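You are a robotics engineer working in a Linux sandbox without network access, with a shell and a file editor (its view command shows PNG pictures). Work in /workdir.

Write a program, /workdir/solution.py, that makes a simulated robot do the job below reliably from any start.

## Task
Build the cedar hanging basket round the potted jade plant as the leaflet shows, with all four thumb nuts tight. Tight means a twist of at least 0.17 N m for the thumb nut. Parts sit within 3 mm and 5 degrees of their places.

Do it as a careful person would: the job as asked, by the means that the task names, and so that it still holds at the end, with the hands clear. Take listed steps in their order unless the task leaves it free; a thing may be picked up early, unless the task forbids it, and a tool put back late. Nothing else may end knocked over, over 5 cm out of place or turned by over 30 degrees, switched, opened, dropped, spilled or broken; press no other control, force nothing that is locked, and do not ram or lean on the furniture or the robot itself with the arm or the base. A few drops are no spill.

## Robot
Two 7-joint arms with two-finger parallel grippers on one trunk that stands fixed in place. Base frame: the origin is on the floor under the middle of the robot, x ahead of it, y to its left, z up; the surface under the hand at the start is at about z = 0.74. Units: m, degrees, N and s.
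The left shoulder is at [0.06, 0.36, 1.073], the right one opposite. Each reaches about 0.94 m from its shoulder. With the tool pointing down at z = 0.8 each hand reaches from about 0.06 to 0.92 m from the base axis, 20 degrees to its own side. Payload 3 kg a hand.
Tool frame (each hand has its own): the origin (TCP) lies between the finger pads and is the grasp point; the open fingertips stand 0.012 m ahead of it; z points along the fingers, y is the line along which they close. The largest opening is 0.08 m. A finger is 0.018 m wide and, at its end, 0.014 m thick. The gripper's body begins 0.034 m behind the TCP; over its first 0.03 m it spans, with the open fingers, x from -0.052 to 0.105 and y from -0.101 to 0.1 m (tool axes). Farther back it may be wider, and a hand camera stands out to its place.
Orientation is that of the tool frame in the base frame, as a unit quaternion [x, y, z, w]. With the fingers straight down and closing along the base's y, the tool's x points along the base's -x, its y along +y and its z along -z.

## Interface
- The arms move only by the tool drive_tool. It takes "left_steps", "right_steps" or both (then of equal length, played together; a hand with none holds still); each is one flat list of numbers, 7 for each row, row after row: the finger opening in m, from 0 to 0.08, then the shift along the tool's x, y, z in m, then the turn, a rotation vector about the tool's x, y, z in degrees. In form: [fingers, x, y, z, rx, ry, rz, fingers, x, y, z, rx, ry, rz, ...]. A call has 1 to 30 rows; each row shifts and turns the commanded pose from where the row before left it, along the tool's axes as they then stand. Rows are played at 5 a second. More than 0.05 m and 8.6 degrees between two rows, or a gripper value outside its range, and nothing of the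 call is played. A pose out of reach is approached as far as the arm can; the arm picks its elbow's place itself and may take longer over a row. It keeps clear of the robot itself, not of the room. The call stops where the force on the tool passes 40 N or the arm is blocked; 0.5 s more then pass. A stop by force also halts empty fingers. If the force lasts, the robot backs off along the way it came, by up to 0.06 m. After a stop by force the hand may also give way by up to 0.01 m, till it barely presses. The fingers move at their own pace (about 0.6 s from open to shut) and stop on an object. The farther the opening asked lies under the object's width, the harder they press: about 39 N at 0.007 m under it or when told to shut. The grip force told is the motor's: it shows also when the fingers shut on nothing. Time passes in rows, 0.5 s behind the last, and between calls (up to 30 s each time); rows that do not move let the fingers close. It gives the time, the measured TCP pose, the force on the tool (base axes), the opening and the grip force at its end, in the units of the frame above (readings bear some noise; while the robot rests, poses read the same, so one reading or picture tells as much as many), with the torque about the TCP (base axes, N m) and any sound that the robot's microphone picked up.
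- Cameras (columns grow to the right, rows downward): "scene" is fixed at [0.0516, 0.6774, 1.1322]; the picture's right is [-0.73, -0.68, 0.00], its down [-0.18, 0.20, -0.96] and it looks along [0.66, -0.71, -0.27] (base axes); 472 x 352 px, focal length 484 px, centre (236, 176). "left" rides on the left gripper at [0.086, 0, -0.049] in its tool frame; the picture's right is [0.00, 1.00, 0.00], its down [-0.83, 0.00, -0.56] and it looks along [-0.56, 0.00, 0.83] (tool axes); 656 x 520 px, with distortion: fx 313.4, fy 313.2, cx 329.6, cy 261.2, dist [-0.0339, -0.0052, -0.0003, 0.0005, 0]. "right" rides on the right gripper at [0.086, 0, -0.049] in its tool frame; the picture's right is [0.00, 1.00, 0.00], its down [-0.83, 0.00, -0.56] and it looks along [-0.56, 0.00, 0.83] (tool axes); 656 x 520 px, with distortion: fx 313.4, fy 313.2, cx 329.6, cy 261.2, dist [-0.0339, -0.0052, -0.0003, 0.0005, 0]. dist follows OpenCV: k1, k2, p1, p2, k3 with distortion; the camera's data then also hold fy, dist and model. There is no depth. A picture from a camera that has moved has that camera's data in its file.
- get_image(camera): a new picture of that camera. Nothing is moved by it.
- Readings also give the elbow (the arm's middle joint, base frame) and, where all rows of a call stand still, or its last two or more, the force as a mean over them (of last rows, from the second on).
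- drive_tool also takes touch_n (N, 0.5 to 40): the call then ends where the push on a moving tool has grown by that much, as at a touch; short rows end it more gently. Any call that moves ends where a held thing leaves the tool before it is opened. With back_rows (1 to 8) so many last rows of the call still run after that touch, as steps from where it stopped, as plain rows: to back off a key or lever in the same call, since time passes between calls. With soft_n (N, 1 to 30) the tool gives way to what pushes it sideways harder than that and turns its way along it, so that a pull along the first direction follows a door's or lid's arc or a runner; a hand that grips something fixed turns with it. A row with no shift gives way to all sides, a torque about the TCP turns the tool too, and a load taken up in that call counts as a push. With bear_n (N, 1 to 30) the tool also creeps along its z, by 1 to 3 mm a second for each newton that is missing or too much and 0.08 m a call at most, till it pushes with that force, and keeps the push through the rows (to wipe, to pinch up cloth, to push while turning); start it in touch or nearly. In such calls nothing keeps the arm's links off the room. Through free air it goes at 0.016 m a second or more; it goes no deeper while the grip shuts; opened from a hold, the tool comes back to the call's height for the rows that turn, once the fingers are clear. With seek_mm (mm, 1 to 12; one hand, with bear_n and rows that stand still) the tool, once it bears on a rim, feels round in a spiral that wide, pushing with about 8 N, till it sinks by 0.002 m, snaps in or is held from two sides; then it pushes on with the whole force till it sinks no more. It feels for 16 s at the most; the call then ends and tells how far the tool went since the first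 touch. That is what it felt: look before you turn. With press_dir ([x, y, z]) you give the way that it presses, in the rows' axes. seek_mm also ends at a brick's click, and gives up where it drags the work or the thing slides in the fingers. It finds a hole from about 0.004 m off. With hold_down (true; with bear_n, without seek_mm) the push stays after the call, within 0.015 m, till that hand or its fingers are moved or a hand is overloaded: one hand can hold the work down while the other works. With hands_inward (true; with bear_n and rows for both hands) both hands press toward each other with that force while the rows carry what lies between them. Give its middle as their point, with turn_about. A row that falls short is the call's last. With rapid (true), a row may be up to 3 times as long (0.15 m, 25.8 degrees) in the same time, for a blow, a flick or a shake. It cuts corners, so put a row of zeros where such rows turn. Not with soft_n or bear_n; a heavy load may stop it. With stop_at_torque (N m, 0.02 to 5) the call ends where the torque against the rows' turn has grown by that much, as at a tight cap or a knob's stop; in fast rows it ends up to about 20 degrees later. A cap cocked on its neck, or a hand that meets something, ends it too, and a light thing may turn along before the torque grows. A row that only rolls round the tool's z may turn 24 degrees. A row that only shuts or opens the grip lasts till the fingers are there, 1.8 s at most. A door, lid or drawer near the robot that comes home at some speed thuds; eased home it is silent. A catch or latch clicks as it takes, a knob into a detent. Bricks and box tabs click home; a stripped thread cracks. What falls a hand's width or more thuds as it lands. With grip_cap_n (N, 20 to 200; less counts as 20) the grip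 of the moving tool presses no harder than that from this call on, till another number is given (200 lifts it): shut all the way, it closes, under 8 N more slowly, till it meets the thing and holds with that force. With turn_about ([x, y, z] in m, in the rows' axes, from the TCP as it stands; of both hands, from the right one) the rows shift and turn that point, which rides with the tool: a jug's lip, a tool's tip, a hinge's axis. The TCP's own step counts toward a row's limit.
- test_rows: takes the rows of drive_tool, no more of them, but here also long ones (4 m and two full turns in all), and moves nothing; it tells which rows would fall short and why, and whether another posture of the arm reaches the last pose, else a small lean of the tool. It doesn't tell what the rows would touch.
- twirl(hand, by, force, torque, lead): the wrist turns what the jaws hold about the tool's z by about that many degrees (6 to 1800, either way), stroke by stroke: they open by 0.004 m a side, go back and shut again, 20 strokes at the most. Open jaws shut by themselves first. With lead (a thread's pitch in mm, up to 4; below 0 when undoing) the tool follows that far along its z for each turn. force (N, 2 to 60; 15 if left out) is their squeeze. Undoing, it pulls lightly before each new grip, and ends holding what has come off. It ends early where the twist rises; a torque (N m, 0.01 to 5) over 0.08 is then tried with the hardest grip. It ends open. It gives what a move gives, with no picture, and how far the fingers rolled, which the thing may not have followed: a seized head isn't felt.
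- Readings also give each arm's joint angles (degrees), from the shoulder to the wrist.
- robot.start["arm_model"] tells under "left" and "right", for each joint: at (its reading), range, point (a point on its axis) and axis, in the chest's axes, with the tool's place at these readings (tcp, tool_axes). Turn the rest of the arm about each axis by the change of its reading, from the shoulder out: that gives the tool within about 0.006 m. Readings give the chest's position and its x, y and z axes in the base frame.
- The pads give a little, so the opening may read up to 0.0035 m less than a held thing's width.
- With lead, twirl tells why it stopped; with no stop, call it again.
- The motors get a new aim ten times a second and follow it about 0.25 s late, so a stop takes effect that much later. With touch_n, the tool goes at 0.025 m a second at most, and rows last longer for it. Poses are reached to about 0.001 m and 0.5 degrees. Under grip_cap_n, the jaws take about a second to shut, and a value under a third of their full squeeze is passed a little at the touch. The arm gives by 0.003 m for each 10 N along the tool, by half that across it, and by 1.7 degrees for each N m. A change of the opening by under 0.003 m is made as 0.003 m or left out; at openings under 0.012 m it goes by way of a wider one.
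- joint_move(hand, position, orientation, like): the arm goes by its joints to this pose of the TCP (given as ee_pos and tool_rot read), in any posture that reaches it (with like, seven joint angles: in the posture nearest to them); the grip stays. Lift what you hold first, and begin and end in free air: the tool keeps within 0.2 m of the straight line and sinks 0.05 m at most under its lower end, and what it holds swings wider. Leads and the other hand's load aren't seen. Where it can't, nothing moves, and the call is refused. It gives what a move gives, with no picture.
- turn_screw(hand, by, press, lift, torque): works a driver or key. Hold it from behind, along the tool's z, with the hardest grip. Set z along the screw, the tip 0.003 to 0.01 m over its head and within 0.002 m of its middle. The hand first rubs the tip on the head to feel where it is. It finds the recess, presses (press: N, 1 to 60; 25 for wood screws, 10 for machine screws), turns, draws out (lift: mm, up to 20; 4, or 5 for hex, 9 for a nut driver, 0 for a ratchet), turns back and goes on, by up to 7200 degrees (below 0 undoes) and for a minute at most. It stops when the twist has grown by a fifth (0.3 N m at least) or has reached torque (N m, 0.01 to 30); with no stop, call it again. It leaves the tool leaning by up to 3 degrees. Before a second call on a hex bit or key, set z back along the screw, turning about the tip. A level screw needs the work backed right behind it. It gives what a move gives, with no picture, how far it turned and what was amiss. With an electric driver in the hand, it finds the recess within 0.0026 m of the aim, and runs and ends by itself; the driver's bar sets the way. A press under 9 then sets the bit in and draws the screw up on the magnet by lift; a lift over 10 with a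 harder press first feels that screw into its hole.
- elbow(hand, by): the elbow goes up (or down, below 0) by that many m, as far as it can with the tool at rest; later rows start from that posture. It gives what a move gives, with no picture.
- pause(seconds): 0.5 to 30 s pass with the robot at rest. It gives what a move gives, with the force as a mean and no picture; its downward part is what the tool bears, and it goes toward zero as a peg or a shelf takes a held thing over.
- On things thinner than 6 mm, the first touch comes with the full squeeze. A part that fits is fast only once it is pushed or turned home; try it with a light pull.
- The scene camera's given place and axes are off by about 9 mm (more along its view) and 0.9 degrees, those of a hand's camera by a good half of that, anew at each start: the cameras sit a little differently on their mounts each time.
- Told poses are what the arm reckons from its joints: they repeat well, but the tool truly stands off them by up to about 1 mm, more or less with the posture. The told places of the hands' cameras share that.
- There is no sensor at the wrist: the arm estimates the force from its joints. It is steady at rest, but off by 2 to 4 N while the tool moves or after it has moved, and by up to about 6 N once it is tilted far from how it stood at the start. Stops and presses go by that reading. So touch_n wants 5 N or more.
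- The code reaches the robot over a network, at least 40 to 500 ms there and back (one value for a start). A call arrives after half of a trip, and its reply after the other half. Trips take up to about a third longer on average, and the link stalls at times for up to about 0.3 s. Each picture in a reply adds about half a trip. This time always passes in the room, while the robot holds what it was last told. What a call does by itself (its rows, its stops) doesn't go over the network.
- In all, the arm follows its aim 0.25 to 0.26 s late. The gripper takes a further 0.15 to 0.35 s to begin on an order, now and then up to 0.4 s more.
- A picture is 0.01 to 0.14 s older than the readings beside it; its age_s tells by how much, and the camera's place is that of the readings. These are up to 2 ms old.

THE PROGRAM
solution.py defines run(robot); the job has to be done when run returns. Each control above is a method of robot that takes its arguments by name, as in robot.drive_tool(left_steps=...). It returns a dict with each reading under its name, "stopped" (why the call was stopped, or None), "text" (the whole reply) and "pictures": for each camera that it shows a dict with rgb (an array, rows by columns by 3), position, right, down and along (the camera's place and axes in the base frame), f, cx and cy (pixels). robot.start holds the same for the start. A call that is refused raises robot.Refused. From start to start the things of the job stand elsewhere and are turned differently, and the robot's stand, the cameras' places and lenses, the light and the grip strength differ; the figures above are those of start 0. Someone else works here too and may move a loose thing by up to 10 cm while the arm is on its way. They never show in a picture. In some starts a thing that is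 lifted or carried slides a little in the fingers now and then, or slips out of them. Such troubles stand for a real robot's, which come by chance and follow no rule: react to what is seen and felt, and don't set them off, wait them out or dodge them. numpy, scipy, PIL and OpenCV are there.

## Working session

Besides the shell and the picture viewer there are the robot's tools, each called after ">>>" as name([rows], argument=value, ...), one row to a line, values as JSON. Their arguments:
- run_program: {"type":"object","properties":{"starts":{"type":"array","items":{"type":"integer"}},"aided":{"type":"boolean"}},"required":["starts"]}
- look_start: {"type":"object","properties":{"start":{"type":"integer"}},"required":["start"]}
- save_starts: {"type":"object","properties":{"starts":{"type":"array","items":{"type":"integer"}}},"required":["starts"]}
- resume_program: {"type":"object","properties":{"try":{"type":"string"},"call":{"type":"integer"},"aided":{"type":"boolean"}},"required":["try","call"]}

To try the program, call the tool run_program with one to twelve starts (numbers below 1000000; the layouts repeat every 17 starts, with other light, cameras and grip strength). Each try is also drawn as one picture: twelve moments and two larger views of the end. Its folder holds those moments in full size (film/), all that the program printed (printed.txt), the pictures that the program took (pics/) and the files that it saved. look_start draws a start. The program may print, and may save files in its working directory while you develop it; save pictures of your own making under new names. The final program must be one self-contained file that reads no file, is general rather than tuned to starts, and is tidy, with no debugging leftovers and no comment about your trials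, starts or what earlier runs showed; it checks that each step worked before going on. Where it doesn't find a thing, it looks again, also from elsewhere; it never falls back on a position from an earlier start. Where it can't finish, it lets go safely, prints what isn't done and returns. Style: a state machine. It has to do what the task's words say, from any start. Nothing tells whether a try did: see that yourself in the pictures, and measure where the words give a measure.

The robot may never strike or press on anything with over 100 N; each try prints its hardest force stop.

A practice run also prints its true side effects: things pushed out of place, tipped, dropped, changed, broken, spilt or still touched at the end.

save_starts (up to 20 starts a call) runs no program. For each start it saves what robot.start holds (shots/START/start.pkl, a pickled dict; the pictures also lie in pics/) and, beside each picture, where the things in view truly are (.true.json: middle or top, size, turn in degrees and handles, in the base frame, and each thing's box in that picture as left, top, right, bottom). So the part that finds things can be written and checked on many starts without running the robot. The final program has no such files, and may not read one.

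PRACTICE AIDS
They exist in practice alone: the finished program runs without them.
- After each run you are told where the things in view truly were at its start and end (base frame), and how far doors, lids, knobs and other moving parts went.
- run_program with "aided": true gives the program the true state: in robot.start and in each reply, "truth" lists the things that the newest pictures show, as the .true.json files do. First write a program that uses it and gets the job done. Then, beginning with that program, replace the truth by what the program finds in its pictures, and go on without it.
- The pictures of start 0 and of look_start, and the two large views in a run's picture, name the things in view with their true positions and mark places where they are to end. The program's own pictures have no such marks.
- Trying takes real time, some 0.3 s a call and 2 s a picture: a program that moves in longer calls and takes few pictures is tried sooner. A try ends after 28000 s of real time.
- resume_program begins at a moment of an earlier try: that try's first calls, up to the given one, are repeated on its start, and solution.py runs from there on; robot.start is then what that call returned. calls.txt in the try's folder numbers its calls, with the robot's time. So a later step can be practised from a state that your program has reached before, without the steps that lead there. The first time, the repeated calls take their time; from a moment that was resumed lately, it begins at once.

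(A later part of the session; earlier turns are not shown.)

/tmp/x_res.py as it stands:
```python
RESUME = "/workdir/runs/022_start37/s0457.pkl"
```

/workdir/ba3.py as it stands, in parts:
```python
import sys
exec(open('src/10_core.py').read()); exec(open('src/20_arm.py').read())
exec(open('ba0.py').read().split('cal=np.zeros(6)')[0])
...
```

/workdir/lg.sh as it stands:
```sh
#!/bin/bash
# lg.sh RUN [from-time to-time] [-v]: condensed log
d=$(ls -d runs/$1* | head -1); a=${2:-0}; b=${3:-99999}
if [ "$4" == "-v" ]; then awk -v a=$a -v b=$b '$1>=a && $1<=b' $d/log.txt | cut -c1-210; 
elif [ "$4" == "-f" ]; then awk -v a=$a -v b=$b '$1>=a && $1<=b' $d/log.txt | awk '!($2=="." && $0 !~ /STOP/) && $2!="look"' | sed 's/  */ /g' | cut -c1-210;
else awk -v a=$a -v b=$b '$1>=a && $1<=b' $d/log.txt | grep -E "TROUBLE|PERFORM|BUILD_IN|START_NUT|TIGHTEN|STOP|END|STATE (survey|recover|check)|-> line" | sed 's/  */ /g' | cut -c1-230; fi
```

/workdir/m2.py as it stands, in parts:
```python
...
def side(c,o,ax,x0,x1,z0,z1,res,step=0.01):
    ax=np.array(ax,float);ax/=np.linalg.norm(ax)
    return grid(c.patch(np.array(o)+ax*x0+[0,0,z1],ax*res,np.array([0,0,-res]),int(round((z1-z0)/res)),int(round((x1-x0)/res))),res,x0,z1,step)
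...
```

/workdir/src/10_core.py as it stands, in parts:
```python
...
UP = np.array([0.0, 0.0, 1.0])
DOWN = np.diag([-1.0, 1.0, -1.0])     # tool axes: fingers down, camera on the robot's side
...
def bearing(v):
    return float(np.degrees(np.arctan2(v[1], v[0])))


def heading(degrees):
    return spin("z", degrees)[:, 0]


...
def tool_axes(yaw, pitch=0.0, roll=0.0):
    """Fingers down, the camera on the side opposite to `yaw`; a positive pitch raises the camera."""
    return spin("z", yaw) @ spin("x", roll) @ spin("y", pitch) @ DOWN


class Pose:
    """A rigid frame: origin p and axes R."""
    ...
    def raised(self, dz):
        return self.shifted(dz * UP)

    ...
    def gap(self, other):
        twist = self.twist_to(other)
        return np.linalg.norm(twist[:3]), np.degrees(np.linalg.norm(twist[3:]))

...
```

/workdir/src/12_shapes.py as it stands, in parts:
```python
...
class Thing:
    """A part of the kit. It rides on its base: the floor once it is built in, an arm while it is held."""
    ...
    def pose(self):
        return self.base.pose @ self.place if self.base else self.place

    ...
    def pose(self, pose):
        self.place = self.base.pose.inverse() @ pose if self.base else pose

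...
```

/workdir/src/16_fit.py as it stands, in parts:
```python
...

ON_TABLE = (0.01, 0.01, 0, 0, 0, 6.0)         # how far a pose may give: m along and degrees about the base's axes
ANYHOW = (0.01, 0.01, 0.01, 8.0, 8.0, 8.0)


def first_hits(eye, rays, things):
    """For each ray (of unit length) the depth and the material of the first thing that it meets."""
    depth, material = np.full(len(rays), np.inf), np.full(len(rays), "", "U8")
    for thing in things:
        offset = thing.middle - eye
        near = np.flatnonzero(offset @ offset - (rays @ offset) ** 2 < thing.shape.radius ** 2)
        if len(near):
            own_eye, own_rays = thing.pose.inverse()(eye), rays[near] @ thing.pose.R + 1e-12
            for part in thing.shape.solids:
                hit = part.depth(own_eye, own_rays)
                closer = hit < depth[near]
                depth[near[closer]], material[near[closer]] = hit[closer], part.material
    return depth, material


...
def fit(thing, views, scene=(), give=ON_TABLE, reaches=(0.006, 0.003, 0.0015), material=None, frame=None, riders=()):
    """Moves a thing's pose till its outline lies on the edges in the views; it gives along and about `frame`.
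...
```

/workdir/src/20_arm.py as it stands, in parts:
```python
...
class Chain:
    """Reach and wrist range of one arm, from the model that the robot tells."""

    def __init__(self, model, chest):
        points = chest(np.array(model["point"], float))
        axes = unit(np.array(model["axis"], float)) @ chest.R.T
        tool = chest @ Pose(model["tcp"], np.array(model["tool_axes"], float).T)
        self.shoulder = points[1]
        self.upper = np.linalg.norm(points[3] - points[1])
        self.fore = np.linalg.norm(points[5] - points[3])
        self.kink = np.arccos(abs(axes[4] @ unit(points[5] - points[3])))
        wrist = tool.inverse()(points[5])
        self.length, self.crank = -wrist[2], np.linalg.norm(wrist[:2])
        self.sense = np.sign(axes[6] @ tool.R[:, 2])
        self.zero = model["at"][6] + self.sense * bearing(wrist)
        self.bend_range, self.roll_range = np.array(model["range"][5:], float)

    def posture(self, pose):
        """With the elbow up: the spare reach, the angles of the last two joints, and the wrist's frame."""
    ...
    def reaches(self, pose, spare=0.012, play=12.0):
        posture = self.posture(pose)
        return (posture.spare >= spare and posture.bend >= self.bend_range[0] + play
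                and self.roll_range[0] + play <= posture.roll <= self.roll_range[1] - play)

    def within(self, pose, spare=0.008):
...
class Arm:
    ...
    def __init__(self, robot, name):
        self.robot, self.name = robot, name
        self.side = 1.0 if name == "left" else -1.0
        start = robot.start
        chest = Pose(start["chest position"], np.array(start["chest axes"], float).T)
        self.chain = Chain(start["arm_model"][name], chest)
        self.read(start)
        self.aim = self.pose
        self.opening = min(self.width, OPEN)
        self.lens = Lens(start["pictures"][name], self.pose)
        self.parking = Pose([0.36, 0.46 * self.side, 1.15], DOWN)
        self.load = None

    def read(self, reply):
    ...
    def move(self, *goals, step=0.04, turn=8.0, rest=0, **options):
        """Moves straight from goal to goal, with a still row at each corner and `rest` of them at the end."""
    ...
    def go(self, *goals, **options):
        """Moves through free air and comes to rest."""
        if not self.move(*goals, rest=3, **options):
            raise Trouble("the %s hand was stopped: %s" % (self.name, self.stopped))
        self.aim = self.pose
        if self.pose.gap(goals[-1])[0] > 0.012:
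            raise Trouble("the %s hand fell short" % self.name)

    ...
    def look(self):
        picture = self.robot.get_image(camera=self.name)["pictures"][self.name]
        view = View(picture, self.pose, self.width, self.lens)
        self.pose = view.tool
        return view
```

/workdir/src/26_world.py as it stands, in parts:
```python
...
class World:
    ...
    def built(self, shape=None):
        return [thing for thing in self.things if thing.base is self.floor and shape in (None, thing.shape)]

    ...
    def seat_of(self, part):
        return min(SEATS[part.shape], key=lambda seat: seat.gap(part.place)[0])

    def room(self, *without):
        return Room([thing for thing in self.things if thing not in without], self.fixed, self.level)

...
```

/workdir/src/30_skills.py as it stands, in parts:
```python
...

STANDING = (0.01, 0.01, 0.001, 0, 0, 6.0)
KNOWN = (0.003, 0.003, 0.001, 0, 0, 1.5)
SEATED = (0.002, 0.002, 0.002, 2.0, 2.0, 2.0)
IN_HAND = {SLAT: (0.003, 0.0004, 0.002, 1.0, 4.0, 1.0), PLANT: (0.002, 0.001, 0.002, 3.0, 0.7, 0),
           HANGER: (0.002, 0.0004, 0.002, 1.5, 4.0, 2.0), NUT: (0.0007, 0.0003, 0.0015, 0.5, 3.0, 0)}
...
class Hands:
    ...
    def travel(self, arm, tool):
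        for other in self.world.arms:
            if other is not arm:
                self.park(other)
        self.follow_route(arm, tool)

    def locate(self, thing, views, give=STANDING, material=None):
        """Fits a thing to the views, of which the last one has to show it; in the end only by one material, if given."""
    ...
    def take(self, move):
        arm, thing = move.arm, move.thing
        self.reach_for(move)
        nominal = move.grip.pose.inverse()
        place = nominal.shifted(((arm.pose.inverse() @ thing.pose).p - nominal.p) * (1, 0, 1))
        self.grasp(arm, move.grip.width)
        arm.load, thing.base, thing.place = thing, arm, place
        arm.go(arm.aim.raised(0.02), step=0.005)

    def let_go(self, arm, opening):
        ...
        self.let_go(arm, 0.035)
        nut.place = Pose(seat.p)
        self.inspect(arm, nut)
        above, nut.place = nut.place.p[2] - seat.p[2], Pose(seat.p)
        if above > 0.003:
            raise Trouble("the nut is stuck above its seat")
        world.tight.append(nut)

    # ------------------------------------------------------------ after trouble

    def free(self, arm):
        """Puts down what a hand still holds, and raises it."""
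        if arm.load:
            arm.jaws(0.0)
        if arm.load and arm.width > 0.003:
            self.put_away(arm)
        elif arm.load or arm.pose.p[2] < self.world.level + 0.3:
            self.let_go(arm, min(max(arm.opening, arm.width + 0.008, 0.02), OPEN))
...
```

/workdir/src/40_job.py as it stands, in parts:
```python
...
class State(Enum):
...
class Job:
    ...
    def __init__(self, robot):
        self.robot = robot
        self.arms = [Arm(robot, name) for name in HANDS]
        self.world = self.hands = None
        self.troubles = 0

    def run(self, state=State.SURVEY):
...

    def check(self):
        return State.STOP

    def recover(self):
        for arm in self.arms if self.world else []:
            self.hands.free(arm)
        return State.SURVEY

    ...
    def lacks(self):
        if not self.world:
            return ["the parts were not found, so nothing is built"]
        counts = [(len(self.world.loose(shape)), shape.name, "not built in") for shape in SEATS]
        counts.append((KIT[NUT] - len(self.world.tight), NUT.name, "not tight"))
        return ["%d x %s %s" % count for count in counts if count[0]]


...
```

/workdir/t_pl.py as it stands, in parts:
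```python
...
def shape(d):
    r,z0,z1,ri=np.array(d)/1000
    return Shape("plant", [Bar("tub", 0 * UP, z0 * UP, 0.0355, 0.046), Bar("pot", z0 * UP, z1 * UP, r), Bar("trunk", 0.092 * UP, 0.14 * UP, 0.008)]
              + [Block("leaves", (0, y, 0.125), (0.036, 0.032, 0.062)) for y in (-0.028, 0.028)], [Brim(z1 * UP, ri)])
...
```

```bash
cd /workdir; ./lg.sh 025 0 9999; echo; ./lg.sh 025 1050 1150 -v | sed 's/  */ /g' | sed 's/q \[[^]]*\]//; s/el [-0-9.]*//' | cut -c1-150 | tail -32; echo ...; ./lg.sh 025 1430 1500 -v | sed 's/  */ /g' | cut -c1-200 | tail -22
```

```text
 0.0 START_NUT left BUILD nut [0.3895 0.0606 0.7475] yaw -0 -> [0.4751 0.0299 0.8435] yaw -23 open 0.035
 888.1 -> line_up [0.01 0.08 0. ]
 894.5 TIGHTEN [0.4752 0.028 0.8478]
 1080.5 . 519 l [0.4747 0.0288 0.8527] yaw -65.7 tilt 10.2 F [-0.2 -0.1 0.5] Tz -0.10 w 0.0235 g39 q [ 28 17 10 137 7 17 -35] el 0.01 STOP stopped in row 18 (left hand): the torque grew by the amount asked; the commanded pose is n
 1086.3 . 521 l [0.4749 0.0295 0.8533] yaw -36.5 tilt 9.9 F [-2.5 0. 0.2] Tz -0.07 w 0.0235 g39 q [ 42 16 -3 138 2 15 1] el -0.01 STOP stopped in row 7 (left hand): the torque grew by the amount asked; the commanded pose is now th
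 1092.0 . 523 l [0.4747 0.0296 0.8525] yaw -46.6 tilt 10.0 F [-1.8 1.1 0.3] Tz 0.03 w 0.0235 g40 q [ 36 16 3 138 3 16 -11] el 0.00 STOP stopped in row 11 (left hand): the torque grew by the amount asked; the commanded pose is now 
 1095.3 START_NUT right BUILD nut [ 0.7915 -0.2714 0.7487] yaw -0 -> [ 0.3867 -0.1032 0.8431] yaw -3 open 0.035
 1125.6 -> line_up [-0.21 -0.08 0. ]
 1128.4 . 542 r [ 0.3884 -0.1045 0.8575] yaw 16.4 tilt 9.9 F [-1.5 2. -1.2] Tz -0.07 w 0.0241 g39 q [ 18 3 17 158 -23 11 40] el -0.01 STOP stopped in row 9 (right hand): the force on the tool changed by as much as was asked; the c
 1132.0 TIGHTEN [ 0.3882 -0.1041 0.8488]
 1326.7 . 592 r [ 0.3879 -0.1043 0.8531] yaw 61.0 tilt 9.9 F [-2.1 1.1 -1.6] Tz -0.07 w 0.0235 g38 q [ 14 4 25 159 13 9 -35] el -0.00 STOP stopped in row 8 (right hand): the torque grew by the amount asked; the commanded pose is n
 1332.2 . 594 r [ 0.3881 -0.104 0.8527] yaw 60.4 tilt 9.9 F [-1.4 1. -2.7] Tz -0.16 w 0.0235 g39 q [ 14 4 25 159 13 9 -34] el -0.00 STOP stopped in row 8 (right hand): the torque grew by the amount asked; the commanded pose is now
 1338.3 . 596 r [ 0.3878 -0.1039 0.8532] yaw 59.6 tilt 9.9 F [-1.5 1.5 -2.6] Tz -0.10 w 0.0235 g39 q [ 14 4 25 159 12 9 -33] el -0.00 STOP stopped in row 8 (right hand): the torque grew by the amount asked; the commanded pose is n
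 1341.6 PERFORM right BUILD nut [ 0.8295 -0.3497 0.7487] yaw -0 -> [ 0.42 -0.3 0.7487] yaw -0 open 0.035
 1356.5 TROUBLE the nut is not where it should be | nuts:1953 perform:1647 take:1608 reach_for:1597 locate:1564
 1356.5 STATE recover call 604
 1360.0 STATE survey call 606
 1426.2 PERFORM right BUILD nut [ 0.7629 -0.369 0.7487] yaw -0 -> [ 0.42 -0.3 0.7487] yaw -0 open 0.035
 1448.3 . 654 r [ 0.421 -0.2996 0.7569] yaw 39.7 tilt 10.2 F [-2.7 1.1 -1.8] Tz -0.08 w 0.0241 g39 q [-15 24 25 162 22 -13 -53] el -0.04 STOP stopped in row 5 (right hand): the force on the tool changed by as much as was asked; th
 1451.8 START_NUT left BUILD nut [ 0.4198 -0.3002 0.7489] yaw -0 -> [ 0.6085 -0.0591 0.8431] yaw -143 open 0.035
 1475.3 TROUBLE the left hand fell short | nuts:1953 start_nut:1761 line_up:1686 travel:1555 follow_route:1542 go:988
 1477.0 TROUBLE the left hand fell short | stop:1971 free:1817 put_away:1826 go:988
 1477.0 END cpu 14

 1121.0 . 537 r [ 0.3781 -0.0691 1.1089] yaw 16.9 tilt 9.7 F [-1.2 1.7 -2.1] Tz -0.06 w 0.0241 g39   
 1123.4 . 538 r [ 0.377 -0.0702 0.8783] yaw 16.4 tilt 9.9 F [-1.7 1.5 -0.7] Tz -0.02 w 0.0241 g39   
 1123.4 look 13 right
 1123.4 fit nut held 0.83/35 by [-0.2 0.1 0.3] [-0.1 0. -0. ] ERR [ 0.6 -0.1 0.1] yaw -83.6 tilt 0.3/0
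 1123.4 fit floor [13] 0.70/190 by [ 1.4 -0.9 0.4] [ 0. 0. -0.] ERR [ 0.9 -0. 0.9] yaw -0.2 tilt 0.0/0
 1123.4 fit floor [13] 1.00/28 by [ 0. 0. -0.1] [0. 0. 0.] ERR [ 1. -0. 0.8] yaw -0.2 tilt 0.0/0
 1125.6 . 540 r [ 0.3888 -0.1039 0.8678] yaw 16.4 tilt 9.9 F [-1.8 0.7 -2.7] Tz -0.04 w 0.0241 g39   
 1125.6 look 14 right
 1125.6 fit nut held 1.00/35 by [-0.3 -0. 0.1] [ 0. -0.1 0. ] ERR [0.2 0.1 0.7] yaw -83.6 tilt 0.3/0
 1125.6 fit floor [14] 0.68/168 by [0. 0.1 0.3] [0. 0. 0.] ERR [1. 0.1 1.2] yaw -0.2 tilt 0.0/0
 1125.6 fit floor [13, 14] 0.98/50 by [-0.4 -0.1 0.1] [0. 0. 0.] ERR [0.6 0. 1.3] yaw -0.2 tilt 0.0/0
 1125.6 -> line_up [-0.21 -0.08 0. ]
 1128.4 . 542 r [ 0.3884 -0.1045 0.8575] yaw 16.4 tilt 9.9 F [-1.5 2. -1.2] Tz -0.07 w 0.0241 g39   STOP stopped in row 9 (right hand): the force on t
 1128.4 look 15 right
 1128.4 fit nut held 1.00/35 by [-0.2 -0. 0.1] [-0. 0.1 0. ] ERR [ 0.6 -0.5 0.5] yaw -83.6 tilt 0.2/0
 1130.3 . 544 r [ 0.3881 -0.1046 0.8775] yaw 16.4 tilt 9.9 F [-1.9 1.9 -2.7] Tz -0.10 w 0.0351 g0   
 1132.0 . 545 r [ 0.3882 -0.104 0.9175] yaw 16.4 tilt 9.9 F [-1.4 1.1 -1.6] Tz -0.25 w 0.0351 g0   
 1132.0 look 16 right
 1132.0 fit nut [16] 0.91/79 by [ 0.3 0.4 -0.5] [ 0.4 -1.4 0. ] ERR [ 0.9 -0.1 -0. ] yaw -83.6 tilt 1.3/0
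 1132.0 fit nut [16] 0.90/79 by [ 0.2 0.1 -0.2] [ 0.2 -0.6 0. ] ERR [ 1.2 -0. -0.2] yaw -83.6 tilt 1.9/0
 1132.0 STATE nuts call 546
 1132.0 TIGHTEN [ 0.3882 -0.1041 0.8488]
 1134.0 . 547 r [ 0.3882 -0.1041 0.9175] yaw 16.9 tilt 10.0 F [-2.1 1.3 -2.9] Tz -0.26 w 0.0351 g0   
 1134.0 look 17 right
 1134.0 fit nut [17] 0.90/79 by [-0.4 -0.1 0.3] [ 0. 0. -0.] ERR [ 0.8 -0.1 0.1] yaw -83.6 tilt 0.0/0
 1134.0 fit nut [17] 0.90/79 by [-0.1 -0.1 0.1] [ 0. 0. -0.] ERR [ 0.6 -0.2 0.3] yaw -83.6 tilt 0.0/0
 1138.2 . 549 r [ 0.3875 -0.1047 0.8582] yaw 16.8 tilt 10.1 F [-2.8 1.5 -1.6] Tz -0.06 w 0.0351 g0   
 1138.2 look 18 right
 1138.2 fit nut [18] 0.77/71 by [ 0.5 -0.1 -0.1] [0. 0. 0.] ERR [ 1.1 -0.3 0.2] yaw -83.6 tilt 0.0/0
 1138.2 fit nut [17, 18] 0.82/150 by [-0.5 -0. 0.2] [0. 0. 0.] ERR [ 0.6 -0.3 0.4] yaw -83.6 tilt 0.0/0
 1141.9 . 551 r [ 0.3881 -0.1039 0.8529] yaw 76.5 tilt 9.9 F [-2.4 1.6 -0.6] Tz -0.04 w 0.0241 g39   
 1145.8 . 552 r [ 0.388 -0.1047 0.8524] yaw -43.7 tilt 9.8 F [-3. 1.2 -2.6] Tz -0.18 w 0.0241 g40   
...
 1456.8 . 659 r [ 0.3594 -0.46 1.1498] yaw -0.1 tilt 0.2 F [-1.9 0.2 -1.5] Tz -0.06 w 0.0351 g0 q [-40 -47 16 146 12 80 -31] el 0.08 
 1462.0 . 660 l [ 0.4198 -0.3006 0.9226] yaw -20.3 tilt 10.0 F [-1.7 2. 1.2] Tz -0.06 w 0.0351 g0 q [ 34 50 41 79 -44 59 64] el 0.09 
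 1463.6 . 661 l [ 0.42 -0.3007 0.9232] yaw -20.3 tilt 10.1 F [-1.7 2.1 2.8] Tz -0.11 w 0.0351 g0 q [ 58 42 6 81 -14 50 50] el 0.02 
 1465.4 . 662 l [ 0.4195 -0.2997 0.8187] yaw -20.3 tilt 10.0 F [-3.6 1.1 1.4] Tz -0.11 w 0.0351 g0 q [ 59 51 4 81 -15 41 52] el 0.02 
 1465.4 look 44 left
 1465.4 fit nut [44] 0.96/77 by [ 0.1 0.9 -1. ] [ 0. 0. -0.] ERR [-0.1 -0.2 -0.1] yaw 47.7 tilt 0.0/0
 1465.4 fit nut [44] 0.96/77 by [ 0.2 -0.1 -0.2] [ 0. 0. -0.] ERR [ 0. -0.3 -0.2] yaw 47.7 tilt 0.0/0
 1469.6 . 664 l [ 0.4205 -0.2997 0.7564] yaw -20.3 tilt 10.0 F [-3. 0.8 1.1] Tz -0.05 w 0.0351 g0 q [ 59 58 4 78 -16 37 53] el 0.02 
 1469.6 look 45 left
 1469.6 fit nut [45] 0.86/70 by [ 0. -0.1 0.2] [ 0. 0. -0.] ERR [ 0.1 -0.4 -0. ] yaw 47.7 tilt 0.0/0
 1469.6 fit nut [44, 45] 0.93/147 by [-0.3 0.1 0.1] [ 0. 0. -0.] ERR [-0.2 -0.2 0.1] yaw 47.7 tilt 0.0/0
 1470.9 . 666 l [ 0.4205 -0.2997 0.7565] yaw -20.3 tilt 10.0 F [-3. 0.7 1.2] Tz -0.05 w 0.0241 g39 q [ 59 58 4 78 -16 37 53] el 0.02 
 1473.0 . 667 l [ 0.4205 -0.2991 0.7766] yaw -20.3 tilt 10.0 F [-2.2 -0.2 1.1] Tz -0.13 w 0.0241 g39 q [ 59 56 4 79 -16 38 52] el 0.02 
 1473.0 LINE_UP 
 1475.3 . 668 l [ 0.4201 -0.3 1.0544] yaw -20.3 tilt 9.9 F [-2.3 -0.3 0.5] Tz -0.11 w 0.0241 g39 q [ 58 35 7 73 -12 65 47] el 0.01 
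 1475.3 TROUBLE the left hand fell short | nuts:1953 start_nut:1761 line_up:1686 travel:1555 follow_route:1542 go:988
 1475.3 STATE stop call 668
 1476.3 . 669 l [ 0.4202 -0.3 1.0544] yaw -20.3 tilt 10.0 F [-2.3 -0.2 0.8] Tz -0.11 w 0.0241 g39 q [ 58 35 7 73 -12 65 47] el 0.01 
 1476.3 PUT_AWAY 
 1477.0 . 670 l [ 0.4202 -0.3 1.0544] yaw -20.3 tilt 10.0 F [-2.3 -0.2 0.7] Tz -0.11 w 0.0241 g39 q [ 58 35 7 73 -12 65 47] el 0.01 
 1477.0 TROUBLE the left hand fell short | stop:1971 free:1817 put_away:1826 go:988
 1477.0 END cpu 14
```

```bash
cd /workdir; python3 - <<'E'
s=open('src/20_arm.py').read()
s=s.replace("""    def __init__(self, model, chest):
        points""","""    def __init__(self, model, chest, neighbour):
        self.neighbour = neighbour
        points""")
s=s.replace('''    """Reach and wrist range of one arm, from the model that the robot tells."""''','''    """Reach and wrist range of one arm, from the model that the robot tells; the other hand rests at `neighbour`."""''')
s=s.replace("""                and self.roll_range[0] + play <= posture.roll <= self.roll_range[1] - play)""",
"""                and self.roll_range[0] + play <= posture.roll <= self.roll_range[1] - play
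                and all(np.hypot(*(p - self.neighbour)[:2]) > 0.26 + spare for p in (pose.p, posture.wrist.p)))""")
s=s.replace("""        self.chain = Chain(start["arm_model"][name], chest)
""","""        self.parking = Pose([0.36, 0.46 * self.side, 1.15], DOWN)
        self.chain = Chain(start["arm_model"][name], chest, self.parking.p * (1, -1, 1))
""").replace("""        self.parking = Pose([0.36, 0.46 * self.side, 1.15], DOWN)
        self.load = None""","        self.load = None")
open('src/20_arm.py','w').write(s)

s=open('src/30_skills.py').read()
s=s.replace("                arm.go(arm.aim.raised(0.02), step=0.005)\n                return","                arm.move(arm.aim.raised(0.02), step=0.005, rest=1)\n                return")
s=s.replace("""    # ------------------------------------------------------------ after trouble
""","""    def overview(self, arm):
        \"\"\"A picture of the whole basket from an arm's side.\"\"\"
        floor = self.world.floor.pose
        yaw = bearing(floor.p - arm.chain.shoulder)
        self.travel(arm, Pose(floor.p - 0.05 * heading(yaw) + 0.37 * UP, tool_axes(yaw, 5)))
        return arm.look()

    # ------------------------------------------------------------ after trouble
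""")
open('src/30_skills.py','w').write(s)

s=open('src/40_job.py').read()
s=s.replace("""    def check(self):
        return State.STOP
""","""    def check(self):
        world = self.world
        views = [self.hands.overview(arm) for arm in self.arms]
        self.hands.locate(world.floor, views, KNOWN)
        self.astray = [part for part in world.built() if not world.stays(part, views)]
        return State.STOP
""")
s=s.replace("        self.troubles = 0\n","        self.troubles, self.astray = 0, []\n")
s=s.replace("""        return ["%d x %s %s" % count for count in counts if count[0]]""","""        counts += [(1, part.shape.name, "not seen in its place") for part in self.astray]
        return ["%d x %s %s" % count for count in counts if count[0]]""")
open('src/40_job.py','w').write(s)

s=open('src/26_world.py').read()
s=s.replace("""    def room(self, *without):""","""    def stays(self, part, views):
        \"\"\"Whether a part that was built in is still in its seat, as far as the views show it.\"\"\"
        seen = Thing(part.shape, part.pose)
        share, count = fit(seen, views, [thing for thing in self.things if thing is not part], KNOWN, (0.004, 0.002))
        return count < 30 or share > 0.35 and (self.floor.pose @ self.seat_of(part)).gap(seen.pose)[0] < 0.003

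    def room(self, *without):""")
open('src/26_world.py','w').write(s)
s=open('src/30_skills.py').read()
blk=s[s.index("STANDING = "):s.index("IN_HAND = ")]
s=s.replace(blk,"")
open('src/30_skills.py','w').write(s)
s=open('src/16_fit.py').read()
old=s[s.index("ON_TABLE = "):s.index("def first_hits")]
s=s.replace(old,"# How far a pose may give in a fit: m along and degrees about the base's axes.\nON_TABLE = (0.01, 0.01, 0, 0, 0, 6.0)\n"+blk+"ANYHOW = (0.01, 0.01, 0.01, 8.0, 8.0, 8.0)\n\n\n")
open('src/16_fit.py','w').write(s)
E
cat t_plan.py | head -50; time python3 t_plan.py 014 2>&1 | cut -c1-400
```

```text
from dev import *
from t_find import draw
import time
SH={s.name:s for s in (FLOOR,SLAT,NUT,PLANT,HANGER)}
def world_of(d):
    w=pickle.load(open(d+"/world.pkl","rb")); arms=[Arm(FakeRobot(),h) for h in HANDS]
    fixed=w["leaves"]; fixed=fixed[fixed[:,0]>0.5]
    return World(arms,w["level"],[Thing(SH[n],Pose(p,R)) for n,p,R in w["things"]],w["free"]&(GRID[...,0]>NEAREST),fixed)
FAILS=[]
def say(m,t): return "%s:%s%s(%.2f,%.2f)>(%.2f,%.2f)%s"%(m.arm.name[0],m.grip.use.name[0] if not t else "*",m.thing.shape.name[0],*m.thing.pose.p[:2],*m.goal.p[:2],"")
def simulate(W,out,verbose=True):
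    site=None; ims=[]; slow=0
    for n in range(45):
        t=time.time(); shape=next((s for s in (SLAT,PLANT,HANGER,NUT) if W.loose(s)),None)
        if shape is None: break
        final=False
        if shape in (SLAT,PLANT) and not W.workable(W.floor.pose):
            m=W.toward_site()
            if m.thing is W.floor: out.append("[%.0f]"%m.goal.yaw); W.goal=None
        elif shape is SLAT and not W.built() and W.tidy(): m=W.tidy(); out.append("tidy")
        elif shape is NUT:
            seat,st=W.next_rod(); out.append("<%d>"%st[0].width)
            m,final=W.toward(W.loose(NUT),W.nut_goals(seat,st))
        else: m,final=W.toward(W.loose(shape),W.seat_goals(shape))
        dt=time.time()-t; slow+=dt
        out.append(say(m,final)+("{%.0fs}"%dt if dt>3 else ""))
        for a in W.arms:
            if a is not m.arm: a.pose=a.parking
        a=m.arm; a.opening=a.width=m.grip.opening
        try:
            W.route(a,(m.thing.pose@m.grip.pose).raised(HOVER)); a.pose=(m.thing.pose@m.grip.pose).raised(0.02)
            if m.grip.use in (Use.BUILD,Use.CARRY):
                a.pose=m.thing.pose@m.grip.pose; m.thing.rest_on(a); a.load=m.thing
                W.route(a,(m.goal@m.grip.pose).raised(0.09 if final else 0.02))
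        except Trouble as e: out.append("!!ROUTE%d"%(a.load is not None)); FAILS.append((a,a.pose,a.load,m))
        a.load=None; m.thing.base=None; m.thing.pose=m.goal; a.pose=(m.goal@m.grip.pose).raised(HOVER)
        if final: m.thing.rest_on(W.floor)
    print(n,"moves, plan %.0fs:"%slow," ".join(out) if verbose else "")
if __name__=="__main__":
    ims=[]
    print({s.name:[sum(g.use is u for g in G) for u in Use] for s,G in GRIPS.items()})
    for d in sorted(sum([glob.glob("runs/%s*" % a) for a in sys.argv[1:]], [])):
        print(d[-7:],end=" "); 
        out=[]; W=world_of(d)
        try: simulate(W,out)
        except Exception as e:
            print(" ".join(out),"\n   FAIL",repr(e)); pickle.dump([(t.shape.name,t.place.p,t.place.R,t.base is not None) for t in W.things],open("v/fail%s.pkl"%d.split("start")[1],"wb"))
        ims.append(draw(W.things,W.free,W.fixed))
    mont(ims,min(3,len(ims)),"v/m.png")
{'slat': [4, 68, 0, 42], 'nut': [18, 18, 0, 0], 'plant': [2, 0, 0, 0], 'hanger': [6, 28, 0, 0]}
start35 18 moves, plan 8s: r:Bs(0.46,-0.04)>(0.39,0.15) r:Bn(0.54,-0.24)>(0.42,-0.30) l:Bn(0.54,-0.12)>(0.57,0.12) l:Bn(0.56,-0.06)>(0.57,0.18) [57] r:Sf(0.72,-0.16)>(0.50,-0.10) l:*s(0.39,0.15)>(0.43,-0.06) l:*s(0.65,0.10)>(0.57,-0.14) l:*s(0.46,0.21)>(0.54,-0.03) l:*s(0.71,0.14)>(0.46,-0.17) l:*s(0.76,0.11)>(0.57,-0.14) l:Rs(0.83,0.17)>(0.80,0.17) l:*s(0.80,0.17)>(0.43,-0.06) r:*p(0.57,-0.44)>(0
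start36 17 moves, plan 6s: r:Bs(0.40,0.01)>(0.42,0.09) l:Bn(0.60,-0.06)>(0.54,0.06) [52] r:Sf(0.75,-0.13)>(0.52,-0.12) l:*s(0.42,0.09)>(0.46,-0.07) l:*s(0.68,0.10)>(0.58,-0.17) l:*s(0.62,0.14)>(0.57,-0.06) l:*s(0.73,0.14)>(0.47,-0.18) l:*s(0.78,0.12)>(0.46,-0.07) l:Rs(0.84,0.14)>(0.80,0.14) l:*s(0.80,0.14)>(0.58,-0.17) r:*p(0.61,-0.46)>(0.52,-0.12) r:Ch(0.89,-0.45)>(0.81,-0.45) r:*h(0.81,-0.45)>(0
start37 19 moves, plan 10s: r:Bn(0.52,-0.21)>(0.63,-0.33) l:Bn(0.52,-0.09)>(0.39,0.06) r:Bs(0.48,0.13)>(0.48,0.15) [57] r:Sf(0.71,-0.13)>(0.50,-0.08) l:*s(0.69,0.12)>(0.57,-0.12) l:*s(0.48,0.15)>(0.43,-0.04) l:*s(0.63,0.18)>(0.54,-0.01) l:*s(0.75,0.13)>(0.46,-0.15) l:Rs(0.79,0.10)>(0.76,0.11) l:*s(0.76,0.11)>(0.57,-0.12) l:Rs(0.83,0.13)>(0.78,0.13) l:*s(0.78,0.13)>(0.43,-0.04) r:*p(0.49,-0.34)>(0.
start38 20 moves, plan 8s: r:Bn(0.49,-0.07)>(0.39,-0.15) l:Bs(0.51,0.12)>(0.51,0.21) l:Bn(0.55,-0.03)>(0.45,0.09) r:Bn(0.58,-0.20)>(0.42,-0.21) l:Bs(0.61,0.09)>(0.63,0.18) [57] r:Sf(0.72,-0.16)>(0.56,-0.06) l:*s(0.39,0.07)>(0.49,-0.02) l:*s(0.63,0.18)>(0.63,-0.10) l:*s(0.51,0.21)>(0.60,0.01) l:*s(0.71,0.17)>(0.52,-0.13) l:*s(0.78,0.15)>(0.49,-0.02) l:Rs(0.83,0.13)>(0.78,0.13) l:*s(0.78,0.13)>(0.63
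start39 20 moves, plan 14s: r:Bs(0.42,0.01)>(0.45,0.15) r:Bn(0.45,-0.11)>(0.42,-0.27) l:Bn(0.54,-0.15)>(0.63,0.06) l:Bs(0.57,0.11)>(0.57,0.18) r:Cn(0.57,-0.21)>(0.45,-0.33) [57] r:Sf(0.71,-0.13)>(0.50,-0.06) r:*s(0.45,0.15)>(0.43,-0.02) l:*s(0.57,0.18)>(0.57,-0.10) l:*s(0.78,0.17)>(0.54,0.01) l:*s(0.69,0.11)>(0.46,-0.13) l:*s(0.73,0.14)>(0.57,-0.10) l:Rs(0.84,0.13)>(0.81,0.13) l:*s(0.81,0.13)>(0.4
start40 17 moves, plan 9s: r:Cs(0.55,-0.15)>(0.60,-0.42){3s} [52] r:Sf(0.73,-0.13)>(0.50,-0.12) l:*s(0.59,0.13)>(0.44,-0.07) r:*s(0.44,0.13)>(0.56,-0.17) l:*s(0.71,0.22)>(0.55,-0.06) r:*s(0.60,-0.42)>(0.45,-0.18) l:Rs(0.77,0.09)>(0.74,0.08) l:*s(0.74,0.08)>(0.44,-0.07) l:Rs(0.84,0.16)>(0.81,0.16) l:*s(0.81,0.16)>(0.56,-0.17) r:*p(0.46,-0.35)>(0.50,-0.12) r:*h(0.78,-0.48)>(0.50,-0.12) <100> r:*n(0.
start41 18 moves, plan 6s: l:Bn(0.55,0.00)>(0.45,0.09) r:Bn(0.56,-0.20)>(0.45,-0.27) r:Bn(0.58,-0.15)>(0.39,-0.27) [57] r:Sf(0.73,-0.10)>(0.50,-0.10) l:*s(0.57,0.13)>(0.43,-0.06) l:*s(0.62,0.12)>(0.57,-0.14) l:*s(0.68,0.15)>(0.54,-0.03) l:*s(0.73,0.12)>(0.46,-0.17) l:*s(0.79,0.13)>(0.57,-0.14) l:Rs(0.84,0.15)>(0.81,0.15) l:*s(0.81,0.15)>(0.43,-0.06) r:*p(0.63,-0.34)>(0.50,-0.10) r:Ch(0.91,-0.42)>(
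start42 22 moves, plan 14s: r:Bs(0.52,-0.00)>(0.51,0.21) r:Bn(0.62,-0.20)>(0.69,-0.33) l:Bn(0.63,-0.09)>(0.42,0.15) r:Bn(0.66,-0.27)>(0.75,-0.33) [57] r:Sf(0.79,-0.18)>(0.50,-0.02) tidy r:Cs(0.77,-0.05)>(0.75,-0.12) l:*s(0.51,0.21)>(0.43,0.02) l:*s(0.65,0.20)>(0.57,-0.06) r:*s(0.75,-0.12)>(0.54,0.05) l:*s(0.75,0.10)>(0.46,-0.09) l:Rs(0.83,0.17)>(0.79,0.17) l:*s(0.79,0.17)>(0.57,-0.06) l:Rs(0.90,0.
start49 23 moves, plan 12s: l:Bs(0.48,-0.03)>(0.48,0.24) r:Bp(0.52,-0.24)>(0.48,-0.36) l:Bs(0.62,0.10)>(0.63,0.24) r:Bn(0.64,-0.25)>(0.60,-0.33) r:Bn(0.64,-0.13)>(0.78,-0.33) l:Bs(0.71,0.09)>(0.69,0.12) [57] r:Sf(0.80,-0.18)>(0.50,0.00) l:*s(0.69,0.12)>(0.57,-0.04) l:*s(0.48,0.24)>(0.43,0.04) l:*s(0.63,0.24)>(0.54,0.07) l:*s(0.77,0.12)>(0.46,-0.07) l:Rs(0.84,0.09)>(0.80,0.09) l:*s(0.80,0.09)>(0.57
real	1m40.741s
user	1m40.770s
sys	0m0.064s
```

```bash
cd /workdir; ls; wc -l src/*.py; cat mk.sh; cat src/x_opt.py; cat res.sh; cat lg.sh
```

```text
__pycache__
ba0.py
ba1.py
ba2.py
ba3.py
cal0.npy
cals.pkl
cals2.pkl
col.py
dev.py
devcam.py
lg.sh
lib0.py
m1.py
m2.py
m3.py
mk.sh
mont.py
montage.py
ov.py
pics
res.sh
runs
shots
solution.py
src
start0
t_cal.py
t_dbg.py
t_dbg2.py
t_dims.py
t_dims2.py
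t_dims3.py
t_find.py
t_fl.py
t_hand.py
t_nut.py
t_pl.py
t_plan.py
t_pot.py
t_rod.py
t_share.py
t_site.py
t_site2.py
v
   108 src/10_core.py
   227 src/12_shapes.py
   131 src/15_view.py
   105 src/16_fit.py
   109 src/17_calib.py
   174 src/18_find.py
   155 src/20_arm.py
    79 src/22_room.py
    82 src/24_grips.py
   356 src/26_world.py
   318 src/30_skills.py
   161 src/40_job.py
    28 src/x_arm0.py
    15 src/x_e1.py
    50 src/x_e2.py
    33 src/x_exp.py
   111 src/x_log.py
     1 src/x_opt.py
    10 src/x_util.py
  2253 total
#!/bin/bash
# usage: mk.sh [extra files]   dev build with logging
cd /workdir; cat src/[0-9]*.py src/x_log.py "$@" > solution.py; python3 -m py_compile solution.py
MOST_TROUBLES = 3
#!/bin/bash
# res.sh RUN CALL [extra files]: build for resuming
f=$(ls /workdir/runs/$1*/s$(printf %04d $2).pkl); echo "RESUME = \"$f\"" > /tmp/x_res.py; shift; shift; ./mk.sh /tmp/x_res.py "$@"; echo $f
#!/bin/bash
# lg.sh RUN [from-time to-time] [-v]: condensed log
d=$(ls -d runs/$1* | head -1); a=${2:-0}; b=${3:-99999}
if [ "$4" == "-v" ]; then awk -v a=$a -v b=$b '$1>=a && $1<=b' $d/log.txt | cut -c1-210; 
elif [ "$4" == "-f" ]; then awk -v a=$a -v b=$b '$1>=a && $1<=b' $d/log.txt | awk '!($2=="." && $0 !~ /STOP/) && $2!="look"' | sed 's/  */ /g' | cut -c1-210;
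else awk -v a=$a -v b=$b '$1>=a && $1<=b' $d/log.txt | grep -E "TROUBLE|PERFORM|BUILD_IN|START_NUT|TIGHTEN|STOP|END|STATE (survey|recover|check)|-> line" | sed 's/  */ /g' | cut -c1-230; fi
```

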